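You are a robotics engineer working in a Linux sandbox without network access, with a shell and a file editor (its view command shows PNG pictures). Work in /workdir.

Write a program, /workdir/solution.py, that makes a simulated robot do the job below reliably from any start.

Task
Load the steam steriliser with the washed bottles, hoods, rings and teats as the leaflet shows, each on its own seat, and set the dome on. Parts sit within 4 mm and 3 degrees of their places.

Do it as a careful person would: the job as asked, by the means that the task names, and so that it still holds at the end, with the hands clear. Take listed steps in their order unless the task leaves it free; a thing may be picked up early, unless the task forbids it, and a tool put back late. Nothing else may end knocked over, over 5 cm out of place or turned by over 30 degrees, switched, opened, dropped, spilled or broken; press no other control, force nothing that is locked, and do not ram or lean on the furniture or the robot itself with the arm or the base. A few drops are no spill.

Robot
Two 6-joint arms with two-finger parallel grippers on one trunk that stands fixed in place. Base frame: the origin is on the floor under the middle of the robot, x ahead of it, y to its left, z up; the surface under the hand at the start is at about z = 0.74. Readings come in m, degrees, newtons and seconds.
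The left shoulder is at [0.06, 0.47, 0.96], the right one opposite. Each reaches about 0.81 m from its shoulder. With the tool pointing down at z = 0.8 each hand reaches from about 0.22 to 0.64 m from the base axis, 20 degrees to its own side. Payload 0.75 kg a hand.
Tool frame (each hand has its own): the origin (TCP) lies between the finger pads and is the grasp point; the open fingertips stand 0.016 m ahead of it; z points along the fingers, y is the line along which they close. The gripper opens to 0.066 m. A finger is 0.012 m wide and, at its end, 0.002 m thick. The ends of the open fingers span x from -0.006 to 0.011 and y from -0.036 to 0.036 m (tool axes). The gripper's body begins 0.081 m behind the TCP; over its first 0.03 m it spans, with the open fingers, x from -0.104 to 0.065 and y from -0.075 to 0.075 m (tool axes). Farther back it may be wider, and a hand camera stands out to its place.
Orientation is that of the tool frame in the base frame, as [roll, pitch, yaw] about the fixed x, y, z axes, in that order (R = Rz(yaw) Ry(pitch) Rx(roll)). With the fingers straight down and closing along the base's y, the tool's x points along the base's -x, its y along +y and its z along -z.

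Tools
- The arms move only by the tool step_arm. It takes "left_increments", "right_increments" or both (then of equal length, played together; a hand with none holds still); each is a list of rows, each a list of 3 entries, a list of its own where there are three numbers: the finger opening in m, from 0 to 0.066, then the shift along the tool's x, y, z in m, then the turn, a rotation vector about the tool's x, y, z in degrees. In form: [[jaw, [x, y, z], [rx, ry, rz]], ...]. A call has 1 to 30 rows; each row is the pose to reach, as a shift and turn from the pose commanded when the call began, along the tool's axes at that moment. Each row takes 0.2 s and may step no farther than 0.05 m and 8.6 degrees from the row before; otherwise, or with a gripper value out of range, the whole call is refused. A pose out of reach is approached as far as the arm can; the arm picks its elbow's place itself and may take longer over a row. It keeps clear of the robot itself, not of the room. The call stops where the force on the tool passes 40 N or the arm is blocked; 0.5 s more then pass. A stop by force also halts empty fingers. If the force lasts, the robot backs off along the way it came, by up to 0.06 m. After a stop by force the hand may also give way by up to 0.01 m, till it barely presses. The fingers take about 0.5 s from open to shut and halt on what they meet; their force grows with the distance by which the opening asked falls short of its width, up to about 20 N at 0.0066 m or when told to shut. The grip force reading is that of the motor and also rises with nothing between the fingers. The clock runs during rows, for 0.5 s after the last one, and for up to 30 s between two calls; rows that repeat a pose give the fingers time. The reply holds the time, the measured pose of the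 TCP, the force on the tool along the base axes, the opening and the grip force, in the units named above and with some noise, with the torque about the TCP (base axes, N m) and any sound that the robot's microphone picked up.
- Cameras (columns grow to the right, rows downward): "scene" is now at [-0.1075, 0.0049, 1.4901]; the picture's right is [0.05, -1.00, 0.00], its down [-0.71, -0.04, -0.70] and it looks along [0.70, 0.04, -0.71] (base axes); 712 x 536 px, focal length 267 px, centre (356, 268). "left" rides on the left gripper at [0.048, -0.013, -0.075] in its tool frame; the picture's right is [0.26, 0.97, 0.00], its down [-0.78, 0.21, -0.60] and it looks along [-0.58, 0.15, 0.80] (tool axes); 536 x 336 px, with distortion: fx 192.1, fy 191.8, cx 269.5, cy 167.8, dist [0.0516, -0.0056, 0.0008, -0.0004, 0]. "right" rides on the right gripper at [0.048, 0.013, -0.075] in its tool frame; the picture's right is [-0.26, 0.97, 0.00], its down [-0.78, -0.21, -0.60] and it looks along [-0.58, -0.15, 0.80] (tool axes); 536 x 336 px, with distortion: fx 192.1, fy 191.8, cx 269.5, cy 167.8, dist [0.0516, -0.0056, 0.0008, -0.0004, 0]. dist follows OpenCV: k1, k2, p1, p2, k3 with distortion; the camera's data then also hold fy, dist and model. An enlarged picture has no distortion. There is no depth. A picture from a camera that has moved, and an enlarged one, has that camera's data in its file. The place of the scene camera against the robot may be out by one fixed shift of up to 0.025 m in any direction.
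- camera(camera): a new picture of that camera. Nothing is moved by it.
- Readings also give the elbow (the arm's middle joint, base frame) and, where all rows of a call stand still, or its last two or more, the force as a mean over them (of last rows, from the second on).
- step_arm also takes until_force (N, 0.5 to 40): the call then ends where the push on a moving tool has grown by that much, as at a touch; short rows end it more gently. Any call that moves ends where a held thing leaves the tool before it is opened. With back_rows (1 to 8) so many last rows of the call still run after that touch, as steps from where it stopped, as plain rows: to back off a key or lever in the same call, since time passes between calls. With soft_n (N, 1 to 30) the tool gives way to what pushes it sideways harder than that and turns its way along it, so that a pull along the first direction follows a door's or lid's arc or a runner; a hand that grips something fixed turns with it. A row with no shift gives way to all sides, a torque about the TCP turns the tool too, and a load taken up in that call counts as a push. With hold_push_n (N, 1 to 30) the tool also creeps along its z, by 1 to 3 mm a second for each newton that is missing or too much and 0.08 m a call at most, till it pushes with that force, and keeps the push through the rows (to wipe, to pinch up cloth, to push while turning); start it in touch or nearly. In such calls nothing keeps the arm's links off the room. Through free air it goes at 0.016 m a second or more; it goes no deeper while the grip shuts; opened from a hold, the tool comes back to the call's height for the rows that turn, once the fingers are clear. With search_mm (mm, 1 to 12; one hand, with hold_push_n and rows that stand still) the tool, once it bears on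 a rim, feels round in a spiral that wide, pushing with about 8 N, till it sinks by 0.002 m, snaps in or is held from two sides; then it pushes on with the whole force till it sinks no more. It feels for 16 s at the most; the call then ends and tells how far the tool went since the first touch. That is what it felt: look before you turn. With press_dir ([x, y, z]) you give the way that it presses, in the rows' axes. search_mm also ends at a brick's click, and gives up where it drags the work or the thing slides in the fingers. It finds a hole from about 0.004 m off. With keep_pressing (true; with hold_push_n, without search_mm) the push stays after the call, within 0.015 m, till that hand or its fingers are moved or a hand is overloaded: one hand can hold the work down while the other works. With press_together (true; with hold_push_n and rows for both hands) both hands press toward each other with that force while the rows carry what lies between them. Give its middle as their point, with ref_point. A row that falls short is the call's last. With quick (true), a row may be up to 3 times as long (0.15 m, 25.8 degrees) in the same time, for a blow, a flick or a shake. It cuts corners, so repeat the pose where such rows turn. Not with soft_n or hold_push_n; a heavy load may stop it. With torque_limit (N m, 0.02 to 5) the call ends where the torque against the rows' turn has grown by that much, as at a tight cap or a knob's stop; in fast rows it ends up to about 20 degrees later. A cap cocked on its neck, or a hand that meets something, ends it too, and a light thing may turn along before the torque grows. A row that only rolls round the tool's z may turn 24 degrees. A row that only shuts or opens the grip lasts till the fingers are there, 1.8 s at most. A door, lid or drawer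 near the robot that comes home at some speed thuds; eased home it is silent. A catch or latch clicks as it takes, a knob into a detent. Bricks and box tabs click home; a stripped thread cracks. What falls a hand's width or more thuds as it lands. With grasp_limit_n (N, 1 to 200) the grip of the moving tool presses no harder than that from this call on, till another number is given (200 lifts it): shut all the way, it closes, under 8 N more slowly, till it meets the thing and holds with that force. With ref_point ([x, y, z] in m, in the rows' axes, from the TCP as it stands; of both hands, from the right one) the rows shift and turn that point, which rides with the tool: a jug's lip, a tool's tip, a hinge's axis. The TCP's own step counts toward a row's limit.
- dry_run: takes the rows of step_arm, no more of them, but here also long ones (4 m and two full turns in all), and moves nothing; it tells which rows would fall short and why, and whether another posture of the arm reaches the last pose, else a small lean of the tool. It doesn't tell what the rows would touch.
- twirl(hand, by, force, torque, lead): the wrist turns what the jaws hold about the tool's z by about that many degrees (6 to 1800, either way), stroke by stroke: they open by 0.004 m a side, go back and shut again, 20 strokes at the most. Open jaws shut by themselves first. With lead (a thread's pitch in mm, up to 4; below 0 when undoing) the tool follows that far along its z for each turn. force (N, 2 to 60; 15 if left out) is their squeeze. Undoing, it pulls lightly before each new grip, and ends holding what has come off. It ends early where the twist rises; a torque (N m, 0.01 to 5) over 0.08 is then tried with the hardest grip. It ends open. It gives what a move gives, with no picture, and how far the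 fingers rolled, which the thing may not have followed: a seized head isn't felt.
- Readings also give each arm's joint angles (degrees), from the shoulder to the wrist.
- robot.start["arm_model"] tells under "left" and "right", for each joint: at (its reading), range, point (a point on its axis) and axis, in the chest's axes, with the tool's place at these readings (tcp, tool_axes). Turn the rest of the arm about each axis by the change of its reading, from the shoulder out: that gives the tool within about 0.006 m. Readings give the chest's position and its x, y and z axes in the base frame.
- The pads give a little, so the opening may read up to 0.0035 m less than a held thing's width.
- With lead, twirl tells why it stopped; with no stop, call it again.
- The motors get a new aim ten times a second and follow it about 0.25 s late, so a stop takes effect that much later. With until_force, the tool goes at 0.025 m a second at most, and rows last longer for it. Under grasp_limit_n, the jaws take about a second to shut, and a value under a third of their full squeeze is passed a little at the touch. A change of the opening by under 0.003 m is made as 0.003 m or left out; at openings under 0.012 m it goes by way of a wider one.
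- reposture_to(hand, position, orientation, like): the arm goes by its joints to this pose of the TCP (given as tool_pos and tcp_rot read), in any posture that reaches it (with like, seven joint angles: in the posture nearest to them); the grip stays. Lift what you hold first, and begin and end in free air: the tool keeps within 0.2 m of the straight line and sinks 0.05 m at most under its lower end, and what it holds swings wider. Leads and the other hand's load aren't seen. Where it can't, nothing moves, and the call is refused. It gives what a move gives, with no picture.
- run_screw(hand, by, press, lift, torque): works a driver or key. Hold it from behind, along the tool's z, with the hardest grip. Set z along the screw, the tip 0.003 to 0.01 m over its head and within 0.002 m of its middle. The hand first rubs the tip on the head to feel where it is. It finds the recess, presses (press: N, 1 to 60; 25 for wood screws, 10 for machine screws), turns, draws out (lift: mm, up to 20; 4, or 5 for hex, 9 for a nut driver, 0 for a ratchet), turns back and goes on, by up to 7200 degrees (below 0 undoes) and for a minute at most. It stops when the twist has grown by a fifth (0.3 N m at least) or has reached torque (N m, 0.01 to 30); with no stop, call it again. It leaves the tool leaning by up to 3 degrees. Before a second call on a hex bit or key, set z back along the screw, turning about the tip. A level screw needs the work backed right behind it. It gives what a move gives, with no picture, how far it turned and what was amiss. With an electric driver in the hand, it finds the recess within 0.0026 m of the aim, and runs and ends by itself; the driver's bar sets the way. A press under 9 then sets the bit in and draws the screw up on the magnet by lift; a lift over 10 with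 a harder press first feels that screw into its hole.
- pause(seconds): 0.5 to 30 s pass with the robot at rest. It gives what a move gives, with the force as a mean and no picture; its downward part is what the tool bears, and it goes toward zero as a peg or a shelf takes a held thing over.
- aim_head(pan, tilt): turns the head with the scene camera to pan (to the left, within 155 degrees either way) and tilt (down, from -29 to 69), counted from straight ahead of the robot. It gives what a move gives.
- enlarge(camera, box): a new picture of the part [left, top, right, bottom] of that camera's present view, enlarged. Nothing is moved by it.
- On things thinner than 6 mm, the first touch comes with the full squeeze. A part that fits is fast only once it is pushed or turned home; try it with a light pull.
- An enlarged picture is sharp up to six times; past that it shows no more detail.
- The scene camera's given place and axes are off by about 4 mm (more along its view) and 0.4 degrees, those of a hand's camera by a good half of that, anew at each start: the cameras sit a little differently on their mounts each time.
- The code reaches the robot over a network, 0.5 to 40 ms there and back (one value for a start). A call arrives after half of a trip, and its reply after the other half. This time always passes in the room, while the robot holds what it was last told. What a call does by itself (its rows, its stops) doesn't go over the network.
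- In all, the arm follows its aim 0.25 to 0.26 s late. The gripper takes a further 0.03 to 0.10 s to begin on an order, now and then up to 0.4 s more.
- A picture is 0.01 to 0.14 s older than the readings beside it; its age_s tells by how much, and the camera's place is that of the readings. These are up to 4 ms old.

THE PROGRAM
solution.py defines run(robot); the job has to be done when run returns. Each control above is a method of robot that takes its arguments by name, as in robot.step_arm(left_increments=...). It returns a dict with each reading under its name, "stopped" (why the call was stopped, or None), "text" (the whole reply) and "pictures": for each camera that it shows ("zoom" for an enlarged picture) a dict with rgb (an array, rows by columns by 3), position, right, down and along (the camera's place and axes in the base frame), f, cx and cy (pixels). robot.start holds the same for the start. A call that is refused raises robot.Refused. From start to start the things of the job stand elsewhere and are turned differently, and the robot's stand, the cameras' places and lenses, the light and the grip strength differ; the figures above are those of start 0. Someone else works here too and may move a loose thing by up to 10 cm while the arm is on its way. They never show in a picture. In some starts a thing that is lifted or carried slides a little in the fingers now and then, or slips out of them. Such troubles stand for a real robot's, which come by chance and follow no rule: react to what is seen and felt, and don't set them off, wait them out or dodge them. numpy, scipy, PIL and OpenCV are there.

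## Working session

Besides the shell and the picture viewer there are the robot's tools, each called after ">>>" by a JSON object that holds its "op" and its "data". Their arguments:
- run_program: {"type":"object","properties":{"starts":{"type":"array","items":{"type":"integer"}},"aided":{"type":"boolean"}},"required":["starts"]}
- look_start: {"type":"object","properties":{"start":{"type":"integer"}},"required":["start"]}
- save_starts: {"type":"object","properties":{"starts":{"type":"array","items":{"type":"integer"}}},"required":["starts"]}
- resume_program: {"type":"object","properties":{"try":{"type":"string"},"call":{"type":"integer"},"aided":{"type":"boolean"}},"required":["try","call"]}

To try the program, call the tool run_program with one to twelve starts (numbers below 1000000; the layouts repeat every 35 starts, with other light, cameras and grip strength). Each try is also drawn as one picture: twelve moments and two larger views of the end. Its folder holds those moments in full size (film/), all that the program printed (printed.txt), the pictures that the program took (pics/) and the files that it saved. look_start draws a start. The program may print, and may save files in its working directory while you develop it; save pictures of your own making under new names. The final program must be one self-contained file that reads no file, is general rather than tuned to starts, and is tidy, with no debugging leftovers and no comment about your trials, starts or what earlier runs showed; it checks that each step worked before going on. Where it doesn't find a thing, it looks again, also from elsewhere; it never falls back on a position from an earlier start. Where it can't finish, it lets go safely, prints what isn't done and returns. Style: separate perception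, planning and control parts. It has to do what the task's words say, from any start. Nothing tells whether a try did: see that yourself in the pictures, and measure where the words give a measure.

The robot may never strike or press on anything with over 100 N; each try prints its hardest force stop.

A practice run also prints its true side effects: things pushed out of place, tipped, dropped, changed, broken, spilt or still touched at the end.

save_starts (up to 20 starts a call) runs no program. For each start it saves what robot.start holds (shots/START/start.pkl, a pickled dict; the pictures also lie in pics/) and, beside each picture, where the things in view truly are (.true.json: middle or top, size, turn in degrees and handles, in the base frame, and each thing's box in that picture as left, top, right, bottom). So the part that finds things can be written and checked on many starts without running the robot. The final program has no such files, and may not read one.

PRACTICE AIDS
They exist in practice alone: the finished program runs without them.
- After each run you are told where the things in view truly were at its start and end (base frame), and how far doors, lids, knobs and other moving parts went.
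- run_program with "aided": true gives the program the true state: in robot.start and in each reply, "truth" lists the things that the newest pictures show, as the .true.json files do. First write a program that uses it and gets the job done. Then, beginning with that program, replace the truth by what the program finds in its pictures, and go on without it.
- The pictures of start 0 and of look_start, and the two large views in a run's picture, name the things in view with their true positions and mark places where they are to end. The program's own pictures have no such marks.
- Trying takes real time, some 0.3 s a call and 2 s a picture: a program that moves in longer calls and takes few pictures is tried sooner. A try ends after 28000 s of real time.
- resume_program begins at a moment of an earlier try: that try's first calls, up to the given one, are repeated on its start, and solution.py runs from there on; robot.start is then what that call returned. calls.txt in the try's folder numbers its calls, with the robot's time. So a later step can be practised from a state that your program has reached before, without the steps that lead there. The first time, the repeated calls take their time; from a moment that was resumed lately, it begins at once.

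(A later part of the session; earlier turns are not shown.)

```bash
cd /workdir; grep '^\[' runs/011_start3/trace.txt | awk '/PICK rack/,/PICK ring/' | cut -c1-150 | sed 's/ sd .*//' ; echo; grep '^\[' runs/011_start3/trace.txt | awk '/PICK teat/,0' | grep -v orient | cut -c1-150;  echo; grep '^\[' runs/011_start0/trace.txt | awk '/PICK rack/,0' | cut -c1-150 | sed 's/ sd .*//'
```

```text
[234 292s] PICK rack left tilt 30 yaws -89 -90 (0.281 -0.154 0.740) -> (0.371 0.097 0.898)
[235 297s]   travel l True sigma 1.5 left (-1.7 -0.7 -5.1 -0.2 0.4 0.4)
[236 297s]   orient l True sup 0.78 n 51 chi 0.6 (0.4 0.1 -0.5 0.1 0.0 0.0)
[236 297s]   refit rack  True sup 0.77 n 371 chi 0.1 (0.2 0.3 0.0 0.0 0.0 -0.0)
[237 299s]   travel l True sigma 1.3 left (1.7 2.2 -30.5 -0.1 0.2 0.3)
[238 299s]   orient l True sup 0.96 n 76 chi 0.4 (0.1 0.1 -0.3 -0.0 0.0 0.0)
[240 300s]   bring 2 calls, z 74.3 left (-1.2 0.4 -2.1 0.3 -0.1 -0.2) F [0.4, -1.3, -3.6] jaw 35.9
[242 304s]   bring 2 calls, z 44.1 left (-0.5 0.1 -0.3 0.0 0.1 0.0) F [-2.6, 5.2, 2.8] jaw 35.9
[243 304s]   orient l True sup 0.85 n 34 chi 0.3 (0.2 0.0 -0.0 -0.0 -0.0 0.0)
[243 304s]   refit rack  True sup 0.77 n 250 chi 0.3 (-0.0 -0.4 0.0 0.0 0.0 0.0)
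[244 305s]   jaw 0 {'grasp_limit_n': 200} -> 0.0233 26.0
[246 307s]   orient l True sup 0.95 n 75 chi 0.6 (-0.0 0.2 -0.3 0.0 -0.0 0.0)
[246 307s]   refit rack held True sup 0.79 n 230 chi 0.6 (0.8 -0.2 -0.0 0.1 -0.1 0.1)
[246 307s] PUT rack grip error (-0.3 -0.0 0.9 0.0 -0.2 -0.1)
[247 312s]   travel l True sigma 1.1 left (1.4 -0.9 -36.9 0.3 0.1 0.1)
[248 312s]   orient l True sup 0.94 n 74 chi 0.3 (0.2 0.0 -0.1 0.0 0.0 0.0)
[248 312s]   refit rack held True sup 0.75 n 216 chi 0.0 (0.0 0.0 0.0 0.0 0.0 -0.0)
[251 315s]   bring 3 calls, z 195.1 left (0.8 0.9 0.7 0.0 -0.2 0.1) F [-4.6, 3.1, -1.1] jaw 23.3
[253 317s]   bring 2 calls, z 192.2 left (-0.3 -0.5 0.2 -0.3 0.1 -0.0) F [5.2, -3.4, -2.0] jaw 23.3
[254 317s]   orient l True sup 0.85 n 73 chi 0.6 (0.1 0.1 0.1 -0.0 -0.0 0.0)
[254 317s]   refit rack held True sup 0.74 n 215 chi 0.0 (-0.0 0.0 0.0 -0.0 0.0 0.0)
[257 321s]   bring 3 calls, z 170.2 left (0.3 -0.0 -0.2 -0.3 -0.2 0.2) F [2.6, -2.0, -2.2] jaw 23.3
[258 321s]   orient l True sup 0.83 n 97 chi 0.4 (0.1 -0.1 -0.1 -0.0 0.0 0.0)
[258 321s]   refit rack held True sup 0.74 n 218 chi 0.7 (-0.2 0.6 0.0 1.0 0.4 -0.1)
[262 325s]   bring 4 calls, z 170.2 left (0.4 -0.4 0.8 0.0 -0.2 -0.2) F [5.4, -4.5, -2.9] jaw 23.3
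[263 325s]   orient l True sup 0.82 n 85 chi 0.2 (0.1 -0.0 -0.1 0.0 0.0 0.0)
[263 325s]   refit rack held True sup 0.73 n 216 chi 0.0 (0.0 0.0 0.0 0.0 -0.0 0.0)
[264 326s]   bring 1 calls, z 160.2 left (0.2 -0.1 0.7 0.2 0.0 -0.2) F [0.8, 0.9, 1.1] jaw 23.3
[265 326s]   orient l True sup 0.81 n 95 chi 0.3 (-0.0 -0.1 -0.1 -0.0 0.0 -0.0)
[265 326s]   refit rack held True sup 0.74 n 218 chi 0.0 (-0.0 0.0 0.0 0.0 -0.0 0.0)
[266 328s]   jaw 0.0358 {} -> 0.0352 0.0
[267 328s]   orient l True sup 0.76 n 103 chi 0.3 (0.1 -0.1 -0.1 -0.0 0.0 0.0)
[267 328s]   refit rack  True sup 0.71 n 229 chi 0.5 (-0.1 -0.1 -0.7 -0.2 0.2 0.0)
[268 330s]   travel l True sigma 1.1 left (0.7 -0.0 -30.1 0.1 0.1 0.1)
[269 330s]   orient l True sup 0.75 n 131 chi 0.8 (-0.2 -0.1 0.0 -0.1 0.0 -0.1)
[269 330s]   refit rack  True sup 0.75 n 308 chi 0.5 (-0.4 -0.1 -0.6 -0.1 0.2 0.0)
[269 330s] PICK ring left tilt 0 yaws -50 -40 (0.338 0.360 0.744) -> (0.371 0.034 0.902)

[371 457s] PICK teat left tilt 0 yaws 30 40 (0.270 0.508 0.744) -> (0.417 0.051 0.904)
[372 463s]   travel l True sigma 1.2 left (-1.5 3.6 -4.0 0.6 -0.0 0.2)
[373 463s]   refit teat  True sup 0.85 n 82 chi 0.2 (0.0 0.5 0.0 0.0 0.0 0.0) sd (0.2 0.2)
[374 465s]   travel l True sigma 1.0 left (-0.7 0.8 -22.5 0.2 0.3 -0.4)
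[376 466s]   bring 1 calls, z 54.7 left (-1.0 -1.3 -0.3 -0.2 0.3 -0.1) F [-1.8, -0.5, 1.6] jaw 35.6
[380 470s]   bring 4 calls, z 32.0 left (0.6 -0.1 -1.0 -0.0 -0.0 0.2) F [-0.9, 0.3, 1.4] jaw 35.6
[381 470s]   refit teat  True sup 0.76 n 71 chi 0.1 (-0.1 0.2 0.0 0.0 0.0 0.0) sd (0.1 0.1)
[382 472s]   jaw 0 {'grasp_limit_n': 8} -> 0.0211 6.5
[384 474s]   refit teat held True sup 0.41 n 23 chi 0.9 (0.0 0.8 -1.1 0.4 0.2 0.0) sd (0.5 0.7 1.0 1.4 1.0)
[384 474s] PUT teat grip error (-1.4 0.3 1.5 -0.3 -0.1 -0.1)
[386 481s]   travel l True sigma 1.1 left (-5.8 -4.8 -28.6 -1.2 0.8 -1.1)
[387 481s]   refit teat held True sup 0.48 n 25 chi 0.5 (-0.5 0.5 0.2 -0.4 -0.0 0.0) sd (0.5 0.6 1.0 1.2 1.0)
[390 485s]   bring 3 calls, z 192.9 left (-1.2 -0.1 -0.5 0.1 0.3 0.0) F [2.2, -3.0, -0.7] jaw 20.0
[394 490s]   bring 4 calls, z 170.2 left (-0.0 1.0 -1.3 0.3 0.1 -0.0) F [4.4, -4.7, -1.5] jaw 20.0
[395 490s]   refit teat held True sup 0.51 n 27 chi 0.3 (-0.1 0.4 0.1 0.3 0.3 -0.0) sd (0.5 0.5 0.9 1.2 0.8)
[399 494s]   bring 4 calls, z 170.2 left (0.7 -0.0 1.7 0.0 -0.0 -0.0) F [-3.2, 3.9, -1.1] jaw 20.0
[400 494s]   refit teat held True sup 0.52 n 27 chi 0.3 (-0.1 0.2 0.0 0.5 0.2 -0.0) sd (0.5 0.4 0.9 1.1 0.8)
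[404 498s]   bring 4 calls, z 170.2 left (0.4 -1.6 0.6 -0.5 -0.1 -0.1) F [-7.1, 7.6, -3.0] jaw 20.0
[405 498s]   refit teat held True sup 0.58 n 30 chi 0.5 (-0.0 0.5 -0.0 0.7 0.1 -0.0) sd (0.5 0.4 0.9 1.1 0.8)
[409 502s]   bring 4 calls, z 170.2 left (0.1 -0.7 -0.4 -0.3 -0.2 0.2) F [-6.1, 6.4, -2.4] jaw 20.0
[410 502s]   refit teat held True sup 0.57 n 29 chi 0.4 (-0.2 0.3 0.2 0.6 0.3 -0.0) sd (0.5 0.4 1.1 1.1 0.8)
[414 506s]   bring 4 calls, z 165.2 left (0.6 -0.6 -0.0 -0.0 -0.0 0.1) F [-3.5, 4.1, 1.0] jaw 20.0
[415 506s]   refit teat held True sup 0.60 n 31 chi 0.3 (-0.2 -0.2 0.3 0.1 0.1 0.0) sd (0.5 0.4 1.1 1.1 0.8)
[416 508s]   jaw 0.0364 {} -> 0.0361 0.0
[417 508s]   refit teat  True sup 0.74 n 71 chi 0.6 (0.4 -0.7 -0.3 0.2 -0.2 0.0) sd (0.2 0.2 0.5 0.5 0.4)
[418 509s]   travel l True sigma 0.4 left (-0.2 0.1 -22.3 0.1 0.1 0.0)
[419 509s]   refit teat  True sup 0.66 n 68 chi 0.8 (0.4 -0.8 0.1 -0.7 -1.0 -0.0) sd (0.2 0.2 0.6 0.6 0.8)
[419 509s] PICK teat left tilt 0 yaws -40 -40 (0.270 0.360 0.744) -> (0.325 0.051 0.904)
[420 516s]   travel l True sigma 1.2 left (0.2 2.0 -2.7 0.3 0.2 -0.2)
[421 516s]   refit teat  True sup 0.85 n 81 chi 0.1 (-0.2 -0.3 0.0 0.0 0.0 0.0) sd (0.3 0.2)
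[422 518s]   travel l True sigma 0.9 left (0.5 -1.4 -21.4 -0.1 0.0 -0.4)
[424 519s]   bring 1 calls, z 53.5 left (-0.1 0.5 -0.0 0.2 -0.3 0.3) F [-2.9, 1.9, 1.9] jaw 36.1
[427 522s]   bring 3 calls, z 32.0 left (-0.1 -0.5 -1.3 -0.0 -0.1 0.0) F [2.4, -1.0, -3.4] jaw 36.1
[428 522s]   refit teat  True sup 0.77 n 72 chi 0.5 (0.5 -0.6 0.0 0.0 0.0 0.0) sd (0.1 0.1)
[429 525s]   jaw 0 {'grasp_limit_n': 8} -> 0.0207 6.1
[431 526s]   refit teat held True sup 0.56 n 30 chi 0.9 (-0.3 1.2 -0.4 -0.6 -0.4 -0.0) sd (0.5 0.5 1.1 0.9 1.2)
[431 526s] PUT teat grip error (-1.9 0.8 1.9 0.1 -0.9 0.0)
[432 532s]   travel l True sigma 1.1 left (-1.3 -2.4 -27.4 -0.6 0.3 0.3)
[433 532s]   refit teat held True sup 0.57 n 31 chi 0.7 (0.4 0.5 -0.4 1.0 -0.0 -0.0) sd (0.3 0.4 1.0 0.7 1.0)
[434 533s]   bring 1 calls, z 191.4 left (-0.6 -1.8 -0.1 -0.4 -0.0 -0.3) F [4.9, -7.7, 1.7] jaw 20.0
[438 538s]   bring 4 calls, z 170.2 left (1.5 0.2 0.3 0.0 -0.3 -0.1) F [5.6, -8.0, 0.7] jaw 20.0
[439 538s]   refit teat held True sup 0.58 n 33 chi 0.4 (-0.1 -0.0 -0.3 0.6 0.5 -0.0) sd (0.4 0.5 1.0 0.7 1.1)
[440 539s]   bring 1 calls, z 170.2 left (0.2 0.0 0.8 0.3 -0.0 -0.1) F [5.4, -8.6, -0.4] jaw 20.0
[441 539s]   refit teat held True sup 0.59 n 33 chi 0.2 (-0.0 -0.1 -0.2 -0.1 0.2 0.0) sd (0.4 0.5 0.9 0.7 1.0)
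[445 543s]   bring 4 calls, z 165.2 left (-0.7 1.0 -2.7 0.2 0.1 0.2) F [4.5, -5.7, -1.2] jaw 20.0
[446 543s]   refit teat held True sup 0.64 n 36 chi 0.3 (0.1 -0.2 -0.4 -0.0 0.1 0.0) sd (0.4 0.4 0.9 0.7 1.0)
[450 547s]   bring 4 calls, z 165.2 left (-0.4 -1.0 1.0 -0.1 0.2 0.0) F [4.6, -6.2, -0.8] jaw 20.0
[451 547s]   refit teat held True sup 0.66 n 37 chi 0.3 (-0.1 0.1 -0.1 0.2 0.4 0.0) sd (0.3 0.4 0.9 0.6 1.0)
[455 550s]   bring 4 calls, z 165.2 left (-0.7 0.5 0.6 0.3 0.0 -0.0) F [2.1, -3.0, -2.3] jaw 20.0
[456 550s]   refit teat held True sup 0.62 n 34 chi 0.2 (0.0 -0.2 -0.2 -0.1 0.3 0.0) sd (0.4 0.4 0.9 0.7 1.0)
[457 552s]   jaw 0.0364 {} -> 0.0361 0.1
[458 552s]   refit teat  True sup 0.77 n 73 chi 0.6 (-0.4 -0.8 -0.4 0.1 -0.1 -0.0) sd (0.2 0.1 0.4 0.4 0.5)
[459 553s]   travel l True sigma 0.4 left (0.0 -0.2 -14.7 -0.2 -0.1 0.1)
[460 553s]   refit teat  True sup 0.73 n 75 chi 0.6 (-0.2 -0.8 -0.0 0.1 -0.2 -0.0) sd (0.2 0.2 0.5 0.4 0.5)
[460 553s] PICK teat left tilt 0 yaws -20 -50 (0.271 0.287 0.744) -> (0.417 0.143 0.904)
[461 559s]   travel l True sigma 1.1 left (-2.3 0.4 -6.4 0.0 0.1 -0.1)
[462 559s]   refit teat  True sup 0.81 n 79 chi 0.4 (-0.4 -1.1 0.0 0.0 0.0 0.0) sd (0.3 0.2)
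[463 561s]   travel l True sigma 0.9 left (-1.6 0.3 -23.0 0.3 0.2 -0.2)
[465 562s]   bring 1 calls, z 54.9 left (-0.1 -0.1 -0.0 -0.0 -0.1 -0.2) F [3.8, -3.2, -3.9] jaw 36.1
[466 564s]   bring 1 calls, z 32.0 left (0.6 1.0 -0.2 -0.2 -0.3 0.0) F [-0.1, -0.5, 2.5] jaw 36.1
[467 564s]   refit teat  True sup 0.68 n 65 chi 0.4 (0.1 0.6 0.0 0.0 0.0 0.0) sd (0.1 0.1)
[469 566s]   bring 2 calls, z 32.0 left (-0.1 0.5 -1.3 0.2 0.2 -0.3) F [-1.0, 0.0, 0.9] jaw 36.1
[470 568s]   jaw 0 {'grasp_limit_n': 8} -> 0.0205 6.4
[472 569s]   refit teat held True sup 0.59 n 30 chi 0.9 (1.1 0.4 -0.5 0.1 -0.0 0.0) sd (0.4 0.6 1.0 0.9 1.1)
[472 569s] PUT teat grip error (-1.5 1.0 1.0 -0.3 0.1 -0.0)
[473 574s]   travel l True sigma 1.0 left (2.8 0.3 -26.6 -0.1 -0.5 0.2)
[474 574s]   refit teat held True sup 0.54 n 27 chi 0.6 (0.7 0.1 -0.4 0.2 -0.5 -0.0) sd (0.4 0.5 1.0 0.8 1.1)
[475 575s]   bring 1 calls, z 190.2 left (-1.7 -0.8 0.3 -0.0 0.4 0.3) F [-4.0, 3.7, 0.2] jaw 19.8
[479 579s]   bring 4 calls, z 170.2 left (0.4 0.2 -0.4 0.0 -0.1 -0.1) F [4.3, -5.1, -0.4] jaw 19.8
[480 579s]   refit teat held True sup 0.53 n 26 chi 0.3 (0.2 -0.0 -0.1 0.2 -0.4 0.0) sd (0.4 0.5 1.0 0.8 1.1)
[481 581s]   bring 1 calls, z 165.2 left (0.3 -0.5 0.1 -0.1 0.1 -0.2) F [1.2, -1.1, 2.8] jaw 19.8
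[482 581s]   refit teat held True sup 0.60 n 30 chi 0.5 (0.4 0.5 -0.2 0.5 -0.3 0.0) sd (0.4 0.5 1.1 0.8 1.1)
[486 584s]   bring 4 calls, z 165.2 left (-0.2 -0.5 0.5 0.1 -0.1 -0.1) F [7.5, -5.0, -0.4] jaw 19.8
[487 584s]   refit teat held True sup 0.56 n 28 chi 0.3 (0.2 0.1 -0.0 0.5 -0.3 0.0) sd (0.4 0.5 1.1 0.8 1.0)
[488 586s]   jaw 0.0364 {} -> 0.0367 0.1
[489 586s]   refit teat  True sup 0.76 n 73 chi 0.7 (-0.8 -0.3 -0.3 0.6 -0.3 0.0) sd (0.2 0.2 0.4 0.4 0.5)
[490 587s]   travel l True sigma 0.4 left (0.6 1.0 -17.8 0.1 0.2 0.1)
[491 587s]   refit teat  True sup 0.75 n 80 chi 0.8 (-1.0 -0.3 0.2 0.5 -0.5 -0.0) sd (0.2 0.2 0.5 0.5 0.6)
[491 587s] PICK teat left tilt 10 yaws -90 -130 (0.270 0.434 0.744) -> (0.325 0.143 0.904)
[492 593s]   travel l True sigma 1.1 left (-1.2 3.8 -4.6 0.6 -0.2 0.0)
[493 593s]   refit teat  True sup 0.83 n 76 chi 0.2 (0.2 -0.5 0.0 0.0 0.0 0.0) sd (0.2 0.3)
[494 595s]   travel l True sigma 1.1 left (0.0 0.8 -22.7 0.1 0.1 0.2)
[496 596s]   bring 1 calls, z 55.4 left (-1.6 0.3 -0.7 0.2 0.2 -0.2) F [-2.2, -0.4, 1.5] jaw 36.7
[498 599s]   bring 2 calls, z 32.4 left (-0.2 0.2 -0.3 0.1 -0.0 -0.0) F [0.6, -1.0, 1.6] jaw 36.7
[499 599s]   refit teat  True sup 0.78 n 72 chi 0.7 (-0.5 0.9 0.0 0.0 0.0 0.0) sd (0.1 0.1)
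[500 600s]   bring 1 calls, z 32.4 left (-0.3 -0.6 0.1 -0.0 0.1 -0.0) F [3.9, -0.5, -2.8] jaw 36.7
[501 603s]   jaw 0 {'grasp_limit_n': 8} -> 0.0205 6.5
[503 604s]   refit teat held False sup 0.39 n 23 chi 0.6 (-0.8 -0.1 -0.5 -0.3 0.2 -0.0) sd (0.7 0.5 0.9 1.3 1.1)

[238 316s] PICK rack right tilt 50 yaws 90 90 (0.398 -0.178 0.740) -> (0.478 0.056 0.898)
[239 321s]   travel r True sigma 29.5 left (3.4 -5.9 -139.5 0.3 0.1 -0.7)
[240 321s]   orient r True sup 0.74 n 750 chi 1.1 (1.8 7.2 1.7 0.6 1.4 -2.4)
[241 323s]   travel r True sigma 4.3 left (2.6 -9.8 -73.6 -0.1 0.4 -1.0)
[242 323s]   orient r True sup 0.70 n 606 chi 0.8 (0.9 0.5 -0.3 0.2 -0.0 -0.0)
[242 323s]   refit rack  True sup 0.75 n 408 chi 0.0 (0.1 -0.0 0.0 0.0 0.0 -0.0)
[243 326s]   travel r True sigma 6.2 left (2.1 -1.3 -101.7 -0.1 -0.1 -0.2)
[244 326s]   orient r True sup 0.68 n 431 chi 0.4 (0.1 -0.5 -0.1 0.0 0.2 0.1)
[245 327s]   bring 1 calls, z 144.0 left (-1.1 -0.6 0.2 0.1 0.1 -0.1) F [-2.3, -0.7, 1.8] jaw 35.9
[246 330s]   bring 1 calls, z 42.4 left (0.4 0.9 1.3 0.4 -0.2 0.3) F [-3.5, -1.4, 3.7] jaw 35.9
[247 330s]   orient r True sup 0.68 n 183 chi 0.8 (0.5 1.1 0.5 -0.1 0.0 0.1)
[247 330s]   refit rack  True sup 0.59 n 251 chi 1.1 (1.5 0.5 0.0 0.0 0.0 0.3)
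[250 334s]   bring 3 calls, z 42.4 left (0.4 -0.8 0.7 0.1 -0.4 -0.0) F [1.9, 1.2, -2.5] jaw 35.9
[251 335s]   jaw 0 {'grasp_limit_n': 200} -> 0.0237 19.6
[253 337s]   orient r True sup 0.76 n 199 chi 0.4 (0.1 0.3 0.2 -0.1 0.0 -0.0)
[253 337s]   refit rack held True sup 0.61 n 244 chi 1.6 (2.1 -0.1 0.8 0.1 -0.5 -0.3)
[253 337s] PUT rack grip error (0.4 -0.2 -1.2 0.3 0.1 -0.0)
[254 342s]   travel r True sigma 9.0 left (-6.2 6.5 -53.3 0.4 -0.0 0.5)
[255 342s]   orient r False sup 0.00 n 0 chi 0.0 (0.0 0.0 0.0 0.0 0.0 0.0)
[256 343s]   travel r True sigma 9.0 left (-0.7 -0.7 -54.0 -0.0 0.2 0.1)
[257 343s]   orient r False sup 0.00 n 0 chi 0.0 (0.0 0.0 0.0 0.0 0.0 0.0)
[258 344s]   travel r True sigma 9.0 left (-0.2 -0.6 -53.4 0.0 0.0 0.1)
[259 344s]   orient r False sup 0.00 n 0 chi 0.0 (0.0 0.0 0.0 0.0 0.0 0.0)
[260 345s]   travel r True sigma 9.0 left (0.6 -0.2 -51.2 0.1 -0.2 0.1)
[261 345s]   orient r False sup 0.00 n 0 chi 0.0 (0.0 0.0 0.0 0.0 0.0 0.0)
[262 346s]   travel r True sigma 9.0 left (-0.5 1.0 -55.7 0.2 0.1 -0.3)
[263 346s]   orient r False sup 0.00 n 0 chi 0.0 (0.0 0.0 0.0 0.0 0.0 0.0)
[264 347s]   travel r True sigma 9.0 left (-0.9 0.1 -55.2 -0.2 0.2 -0.1)
[265 347s]   orient r False sup 0.00 n 0 chi 0.0 (0.0 0.0 0.0 0.0 0.0 0.0)
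```

```bash
cd /workdir && ls && wc -l src/*.py dev/*.py && cat src/00_head.py src/10_geometry.py src/20_outline.py src/25_things.py
```

```text
dev
old
pics
runs
shots
solution.py
src
start0
    16 src/00_head.py
   112 src/10_geometry.py
   157 src/20_outline.py
   119 src/25_things.py
   201 src/27_robot.py
   209 src/30_fitting.py
   122 src/40_seeing.py
   167 src/50_planning.py
   106 src/60_control.py
   105 src/70_job.py
    12 dev/a1.py
    14 dev/a2.py
    45 dev/base.py
     6 dev/build.py
    22 dev/c1.py
    13 dev/c2.py
    53 dev/common.py
    27 dev/e1.py
    42 dev/e2.py
    25 dev/e3.py
     8 dev/f0.py
     9 dev/f1.py
    47 dev/f2.py
    27 dev/g1.py
    48 dev/g2.py
    55 dev/g3.py
    32 dev/g4.py
    52 dev/g5.py
    27 dev/h1.py
    39 dev/hooks.py
    36 dev/k1.py
    51 dev/k2.py
    44 dev/kin.py
    18 dev/mont.py
    33 dev/p1.py
    17 dev/t1.py
    76 dev/trace.py
    14 dev/x1.py
     1 dev/x2.py
  2207 total
"""Load the steam steriliser as its leaflet shows: hoods, bottles, upper rack, rings, teats, dome.

Perception fits the edges of known shapes to the pictures; planning chooses grips and routes by
reach and clearance; control makes up for the joints' friction and for the error of their readings.
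Poses are 4 x 4 matrices, lengths are in m (shapes in mm) and angles in degrees.
"""
import functools
import itertools
import math
from collections import namedtuple

import cv2
import numpy as np
from scipy.spatial.transform import Rotation


# =====================================================================================
# Geometry
# =====================================================================================

MM = 0.001
UP = np.array([0.0, 0.0, 1.0])


def norm(vector):
    return float(np.linalg.norm(vector))


def wrap(angle, period=360.0):
    return (angle + period / 2) % period - period / 2


def polar(radius, angle, height=0.0):
    return np.array([radius * math.cos(math.radians(angle)), radius * math.sin(math.radians(angle)), height])


def bearing(vector):
    return math.degrees(math.atan2(vector[1], vector[0]))


def rot(vector):
    """Rotation matrix of a rotation vector."""
    return cv2.Rodrigues(np.radians(np.asarray(vector, float)))[0]


def rot_vector(matrix):
    return np.degrees(Rotation.from_matrix(matrix).as_rotvec())


def pose(position=(0, 0, 0), rotation=None):
    matrix = np.eye(4)
    matrix[:3, 3] = position
    if rotation is not None:
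        matrix[:3, :3] = rotation
    return matrix


def upright(position, yaw=0.0):
    return pose(position, rot([0, 0, yaw]))


def inverse(matrix):
    return pose(-matrix[:3, :3].T @ matrix[:3, 3], matrix[:3, :3].T)


def apply(matrix, points):
    return np.asarray(points) @ matrix[:3, :3].T + matrix[:3, 3]


def raised(matrix, height):
    return pose(matrix[:3, 3] + height * UP, matrix[:3, :3])


def twisted(matrix, change):
    """The pose after a shift and a turn about its own origin, both in the outer frame's axes."""
    return pose(matrix[:3, 3] + change[:3], rot(change[3:]) @ matrix[:3, :3])


def difference(a, b):
    """The twist that leads from pose b to pose a."""
    return np.r_[a[:3, 3] - b[:3, 3], rot_vector(a[:3, :3] @ b[:3, :3].T)]


def between(start, end, share):
    return twisted(start, difference(end, start) * share)


def miss(place, goal):
    """How far a pose is from a goal: sideways and in height (mm), in tilt and in yaw."""
    step = difference(goal, place)
    return np.array([norm(step[:2]) / MM, abs(step[2]) / MM, norm(step[3:5]), abs(step[5])])


def doubt(shift=0.0, height=0.0, tilt=0.0, yaw=0.0):
    """Columns of the twists by which a pose may be off, at one standard deviation (mm, degrees)."""
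    spreads = np.array([shift * MM, shift * MM, height * MM, tilt, tilt, yaw])
    return np.diag(spreads)[:, spreads > 0]


def tilt_of(matrix):
    return math.degrees(math.acos(np.clip(matrix[2, 2], -1, 1)))


def levelled(matrix):
    """The pose turned by the least angle that makes its z axis point up."""
    axis = np.cross(matrix[:3, 2], UP)
    return twisted(matrix, np.r_[0, 0, 0, axis / max(norm(axis), 1e-9) * tilt_of(matrix)])


class Frame:
    """A pose that may ride on another frame."""

    def __init__(self, local, parent=None):
        self.local, self.parent = local, parent

    @property
    def place(self):
        return self.local if self.parent is None else self.parent.place @ self.local

    @property
    def position(self):
        return self.place[:3, 3]

    def attach(self, parent):
        self.local = self.place if parent is None else inverse(parent.place) @ self.place
        self.parent = parent


# =====================================================================================
# Shapes: the edges that a thing shows to a camera, and what it hides
# =====================================================================================

# An edge is told by a contrast: weights of log red, green and blue, and the step that counts as sure.
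GREEN, PURPLE, LILAC, AMBER, WHITE, DARK, BRIGHT, LINE = range(8)
CONTRASTS = np.array([
    [-1.0, 1.0, 0.0, 0.12],
    [0.0, -1.0, 1.0, 0.16],
    [0.0, -1.0, 1.0, 0.08],
    [1.0, 0.0, -1.0, 0.35],
    [1.0, -1.0, 0.0, 0.16],
    [-0.33, -0.34, -0.33, 0.35],
    [0.33, 0.34, 0.33, 0.25],
    [0.33, 0.34, 0.33, 0.10],
])
Edges = namedtuple("Edges", "points tangents outward kinds facing")


def revolve(radial, axial, angles):
    return np.stack(np.broadcast_arrays(radial * np.cos(angles), radial * np.sin(angles), axial), -1)


def spread(length, spacing):
    count = max(1, int(length / spacing + 0.5))
    return (np.arange(count) + 0.5) / count


class Circle:
    """A circular edge round a vertical axis; `outward` is (radial, axial) and points off the colour."""

    def __init__(self, radius, height, kind, outward=(1, 0), centre=(0, 0), spacing=3, face=(0, 1)):
        angles = 2 * np.pi * spread(2 * np.pi * radius, spacing)
        self.points = (revolve(radius, height, angles) + [*centre, 0]) * MM
        self.tangents = revolve(1.0, 0.0, angles + np.pi / 2)
        self.outward = revolve(*outward, angles)
        self.face = revolve(*face, angles)
        self.kinds = np.full(len(angles), kind)

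    def edges(self, eye):
        facing = np.sum(self.face * (eye - self.points), 1) > 0
        return Edges(self.points, self.tangents, self.outward, self.kinds, facing)


class Lathe:
    """Outline of a turned shape. The profile (radius, height in mm) runs outward, up and inward."""

    def __init__(self, profile, kind, centre=(0, 0), spacing=3):
        self.profile = np.array(profile, float) * MM
        self.centre = np.array([*centre, 0.0]) * MM
        self.kind = kind
        steps = np.diff(self.profile, axis=0)
        lengths = np.linalg.norm(steps, axis=1)
        normals = np.c_[steps[:, 1], -steps[:, 0]] / lengths[:, None]
        corners = []
        for i in range(1, len(steps)):
            if steps[i - 1, 0] * steps[i, 1] > steps[i - 1, 1] * steps[i, 0]:
                angles = 2 * np.pi * spread(2 * np.pi * self.profile[i, 0], spacing * MM)
                corners.append([revolve(*self.profile[i], angles), revolve(1.0, 0.0, angles + np.pi / 2),
                                revolve(*normals[i - 1], angles), revolve(*normals[i], angles)])
        self.corners = [np.concatenate(column) for column in zip(*corners)]
        self.walls = np.array([[*(self.profile[i] + share * steps[i]), *normals[i], side]
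                               for i in np.flatnonzero(normals[:, 0] > 0.05)
                               for share in spread(lengths[i], spacing * MM) for side in (-1, 1)])

    def edges(self, eye):
        eye = eye - self.centre
        points, tangents, before, after = self.corners
        grazed = (np.sum(before * (eye - points), 1) > 0) != (np.sum(after * (eye - points), 1) > 0)
        radius, height, radial, axial, side = self.walls.T
        cosine = (radial * radius - axial * (eye[2] - height)) / (radial * max(math.hypot(*eye[:2]), 1e-6))
        angles = math.atan2(eye[1], eye[0]) + side * np.arccos(np.clip(cosine, -1, 1))
        points = np.r_[points, revolve(radius, height, angles)] + self.centre
        return Edges(points, np.r_[tangents, revolve(-axial, radial, angles)],
                     np.r_[before + after, revolve(radial, axial, angles)],
                     np.full(len(points), self.kind), np.r_[grazed, np.abs(cosine) < 0.95])


class Block:
    """Outline of a square shape. The profile is (half width, height) in mm, from the bottom up."""

    def __init__(self, profile, kind, spacing=2):
        self.kind = kind
        profile = np.array([(0, profile[0][1]), *profile, (0, profile[-1][1])], float)
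        steps = np.diff(profile, axis=0)
        normals = np.c_[steps[:, 1], -steps[:, 0]] / np.linalg.norm(steps, axis=1, keepdims=True)
        rows = []
        for side in np.arange(4) * np.pi / 2:
            def corner(level, turn):
                return revolve(profile[level, 0] * math.sqrt(2), profile[level, 1], side + turn * np.pi / 4)

            for i in range(1, len(profile) - 1):
                face = revolve(*normals[i], side)
                rows.append([corner(i, -1), corner(i, 1), revolve(*normals[i - 1], side), face])
                if i < len(profile) - 2:
                    rows.append([corner(i, 1), corner(i + 1, 1), face, revolve(*normals[i], side + np.pi / 2)])
        self.samples = np.array([[(start + share * (end - start)) * MM, (end - start) / norm(end - start), one, other]
                                 for start, end, one, other in rows for share in spread(norm(end - start), spacing)])

    def edges(self, eye):
        points, tangents, one, other = np.moveaxis(self.samples, 1, 0)
        grazed = (np.sum(one * (eye - points), 1) > 0) != (np.sum(other * (eye - points), 1) > 0)
        return Edges(points, tangents, one + other, np.full(len(points), self.kind), grazed)


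class Wire:
    """Straight edges, each given as (start, end, outward) in mm."""

    def __init__(self, segments, kind, spacing=1.5):
        self.kind = kind
        self.samples = np.array([[(start + share * (end - start)) * MM, (end - start) / norm(end - start), outward]
                                 for start, end, outward in np.array(segments, float)
                                 for share in spread(norm(end - start), spacing)])

    def edges(self, eye):
        points, tangents, outward = np.moveaxis(self.samples, 1, 0)
        return Edges(points, tangents, outward, np.full(len(points), self.kind), np.ones(len(points), bool))


def solid(profile, centre=(0, 0), hollow=False):
    """Rows (x, y, z0, z1, r0, r1, hollow) of the cone frusta under a profile."""
    return [[*centre, z0, z1, r0, r1, hollow] for (r0, z0), (r1, z1) in zip(profile, profile[1:]) if z1 > z0]


def hidden_by(frusta, points, eye):
    """Which of the points cannot be seen from the eye for the frusta."""
    x, y, z0, z1, r0, r1, hollow = frusta.T[:, None, :]
    ray = eye - points
    rise = np.where(np.abs(ray[:, 2:]) < 1e-9, 1e-9, ray[:, 2:])
    skin = 1.5 * MM / np.linalg.norm(ray, axis=1, keepdims=True)
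    enter, leave = np.sort([(z0 - points[:, 2:]) / rise, (z1 - points[:, 2:]) / rise], axis=0)
    enter, leave = np.maximum(enter, skin), np.minimum(leave, 1.0)
    slope = (r1 - r0) / (z1 - z0)
    radius = r0 + slope * (points[:, 2:] - z0) - 0.4 * MM * (1 - hollow)
    dx, dy = points[:, :1] - x, points[:, 1:2] - y
    a = ray[:, :1] ** 2 + ray[:, 1:2] ** 2 - (slope * rise) ** 2
    b = dx * ray[:, :1] + dy * ray[:, 1:2] - radius * slope * rise
    nearest = np.clip(-b / np.where(a > 1e-12, a, 1e-12), enter, leave)
    depth = np.array([(a * t + 2 * b) * t + dx**2 + dy**2 - radius**2 for t in (enter, nearest, leave)])
    return ((enter < leave) & (depth.min(0) < 0) & ((hollow == 0) | (depth.max(0) > 0))).any(1)


class Shape:
    """What a thing looks like. Opaque frusta hide all edges, clear ones those of other things."""

    def __init__(self, features, opaque=(), clear=()):
        self.features = features
        self.opaque, self.body = (np.array(rows, float).reshape(-1, 7) * ([MM] * 6 + [1])
                                  for rows in (opaque, [*opaque, *clear]))
        points = np.r_[self.edges(np.array([1.0, 0.0, 1.0])).points, self.body[:, [4, 1, 2]], self.body[:, [5, 1, 3]]]
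        self.middle = (points[:, 2].min() + points[:, 2].max()) / 2 * UP
        self.radius = np.linalg.norm(points - self.middle, axis=1).max()

    def edges(self, eye):
        return Edges(*(np.concatenate(column) for column in zip(*(each.edges(eye) for each in self.features))))


# =====================================================================================
# The things of the job (mm, from each thing's foot)
# =====================================================================================

TABLE = 0.74
TRAY = TABLE + 4 * MM
FLOOR = 60.2                    # the steriliser's floor
FLANGE = FLOOR + 98.0           # the ledge on its post
PADS = [polar(71.43, angle)[:2] for angle in range(0, 360, 90)]
PEGS = [polar(71.43, angle)[:2] for angle in range(45, 360, 90)]
DISCS = [polar(63, angle)[:2] for angle in range(0, 360, 90)]
COLLARS = [polar(65, angle)[:2] for angle in range(45, 360, 90)]

# shape: all edges; mark: the round ones, to search by; bulk: cylinders (x, y, z0, z1, r) to keep clear of;
# period: the turn after which it looks the same (0 if round); ground: the height at which it is looked for.
Kind = namedtuple("Kind", "name shape mark bulk period ground count handling")
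# width, height: where the fingers take it; squeeze: N; lift: how far it must rise to be free of its seat;
# stages: (height over the seat, sideways tolerance) at which it is lined up on the way down.
Handling = namedtuple("Handling", "width height squeeze lift stages")


def make_kind(name, shape, bulk, handling, mark=None, period=0, ground=TRAY, count=4):
    return Kind(name, shape, mark or shape, np.array(bulk, float) * MM, period, ground, count, handling)


def steriliser_kind():
    pad = [(0, 0), (20.38, 0), (20.38, 5.1), (17.3, 8.1), (0, 8.1)]
    peg = [(0, 0), (13.44, 0), (13.44, 7.2), (4.85, 20.5), (3.9, 50), (0, 50)]
    post = [(0, 0), (8.8, 0), (8.8, 85.7), (19.83, 96), (19.83, 98), (0, 98)]
    turned = [([(r, FLOOR + z) for r, z in profile], centre)
              for profile, centres in ((pad, PADS), (peg, PEGS), (post, [(0, 0)])) for centre in centres]
    rim = [Circle(111.97, FLOOR + 8, BRIGHT, spacing=6), Circle(107.07, FLOOR + 8, BRIGHT, (-1, 0), spacing=6)]
    features = [*rim, Block([(6, FLANGE), (6, FLOOR + 120), (3, FLOOR + 125)], GREEN, 1.5),
                *(Circle(20.5 + 10.61 * i, FLOOR, LINE, spacing=6) for i in range(8)),
                *(Lathe(profile, GREEN, centre) for profile, centre in turned)]
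    opaque = [*solid([(107.07, FLOOR), (107.07, FLOOR + 8)], hollow=True), *solid([(6, FLANGE), (6, 180)]),
              *solid([(110, 0), (110, FLOOR - 1)]), *(row for profile, centre in turned for row in solid(profile, centre))]
    bulk = [(0, 0, 0, FLOOR + 8, 116), (0, 0, FLOOR, 185, 8.8), (0, 0, FLOOR, FLANGE, 20),
            *((*centre, FLOOR, FLOOR + 50, 5) for centre in PEGS), *((*centre, FLOOR, FLOOR + 15, 12) for centre in PEGS)]
    mark = Shape([Circle(107.07, FLOOR + 8, WHITE, (-1, 0)), rim[0], Lathe(turned[-1][0], GREEN)])
    return make_kind("steriliser", Shape(features, opaque), bulk, None, mark, 90, TABLE, 1)


def rack_kind():
    plate = [(0, 0), (90, 0), (90, 4), (0, 4)]
    disc = [(0, 4), (17.9, 4), (17.9, 9), (15.1, 12), (0, 12)]
    collar = [(13, 4), (15.93, 4), (15.93, 9.6), (12, 9.6), (12, 4), (13, 4)]
    features = [Lathe(plate, GREEN, spacing=5), Block([(11.9, 4), (11.9, 45)], DARK), Block([(6.7, 45), (6.7, 45.01)], DARK),
                *(Lathe(disc, WHITE, centre) for centre in DISCS), *(Lathe(collar, WHITE, centre) for centre in COLLARS)]
    opaque = [*solid(plate), *solid([(12, 4), (12, 44)]), *(row for centre in DISCS for row in solid(disc, centre))]
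    bulk = [(0, 0, 0, 4, 90), (0, 0, 4, 45, 14), *((*centre, 4, 12, 18) for centre in DISCS),
            *((*centre, 4, 9.7, 16) for centre in COLLARS)]
    return make_kind("rack", Shape(features, opaque), bulk, Handling(23.8, 32, 200, 29, [(34, 1.2), (12, 1.0), (2, 1.5)]),
                     Shape(features[:1]), 90, TABLE, 1)


def dome_kind():
    band = [(104, 0), (105.8, 0), (105.8, 14), (102.8, 14), (102.8, 0), (104, 0)]
    knob = [(0, 160), (13.65, 160), (16.7, 184), (15, 187), (0, 187)]
    shape = Shape([Lathe(band, GREEN, spacing=6), Lathe(knob, GREEN, spacing=2)], solid(knob))
    stages = [(160, 3.0), (110, 2.0), (96, 1.2), (52, 1.5), (12, 1.5), (2, 2.0)]
    return make_kind("dome", shape, [(0, 0, 0, 160, 106), (0, 0, 160, 187, 16.9)], Handling(32, 173, 200, 152, stages),
                     None, 0, TABLE, 1)


def hood_kind():
    features = [Circle(24.7, 0, PURPLE, (1, -1), face=(1, 0)), Circle(24.7, 8.8, PURPLE, (-1, 1), face=(1, 0)),
                Circle(24.7, 8.8, LILAC, (1, 1), spacing=6, face=(-1, 0.01)),
                Circle(22.1, 8.8, LILAC, (-1, 0), spacing=6, face=(-1, 0.01))]
    shape = Shape(features, clear=solid([(24.7, 0), (23.5, 30), (14, 47)]))
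    return make_kind("hood", shape, [(0, 0, 0, 36, 25), (0, 0, 36, 47, 20)], Handling(49, 22, 10, 9, [(11, 1.5), (1.5, 1.5)]),
                     Shape(features[:2]))


def bottle_kind():
    features = [Circle(radius, height, PURPLE, (0, way), face=(1, 0))
                for radius, height, way in ((25.7, 21.9, -1), (26.55, 32.5, 1), (26.55, 82.9, -1), (26.55, 87.7, 1))]
    shape = Shape(features, clear=solid([(17.5, 0), (17.5, 14), (26.5, 27), (26.5, 92)]))
    return make_kind("bottle", shape, [(0, 0, 0, 20, 19), (0, 0, 20, 92, 26.5)],
                     Handling(53, 76, 12, 54, [(58, 3.0), (16, 1.5), (2, 1.5)]))


def ring_kind():
    profile = [(0, 0), (23.25, 0), (23.25, 11), (21.3, 11), (21.3, 19.5), (20.45, 20.4), (0, 20.4)]
    shape = Shape([Lathe(profile, PURPLE), Circle(13.67, 20.4, BRIGHT, (-1, 0))], solid(profile))
    return make_kind("ring", shape, [(0, 0, 0, 20.4, 23.25)], Handling(46.5, 10, 12, 9, [(11, 1.5), (1.5, 1.5)]))


def teat_kind():
    profile = [(0, 3.65), (18.25, 3.65), (18.25, 6.3), (12.2, 6.3), (12.2, 18.4), (11.5, 20), (4.9, 27.5), (4.95, 34.3),
               (5.73, 37.7), (3.7, 41.3), (0, 42)]
    bulk = [(0, 0, 0, 6.3, 18.25), (0, 0, 6.3, 23, 12.2), (0, 0, 23, 42, 6)]
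    return make_kind("teat", Shape([Lathe(profile, AMBER, spacing=2)], solid(profile)), bulk,
                     Handling(24.4, 16, 8, 5, [(6, 0.7), (1, 1.0)]))


STERILISER, RACK, DOME = steriliser_kind(), rack_kind(), dome_kind()
HOOD, BOTTLE, RING, TEAT = hood_kind(), bottle_kind(), ring_kind(), teat_kind()

# The leaflet's steps: what is placed, what carries its seats, where these lie, and the height of its foot.
LEAFLET = [
    (HOOD, STERILISER, PADS, FLOOR),
    (BOTTLE, STERILISER, PEGS, FLOOR),
    (RACK, STERILISER, [(0, 0)], FLANGE),
    (RING, RACK, DISCS, 4.0),
    (TEAT, RACK, COLLARS, 6.0),
    (DOME, STERILISER, [(0, 0)], FLOOR),
]


class Thing(Frame):
    """A thing in the room; it rides on a hand while held and on its carrier once seated."""

    def __init__(self, kind, local, parent=None, shape=None):
        super().__init__(local, parent)
        self.kind, self.shape = kind, shape or kind.shape
        self.seat = None
```

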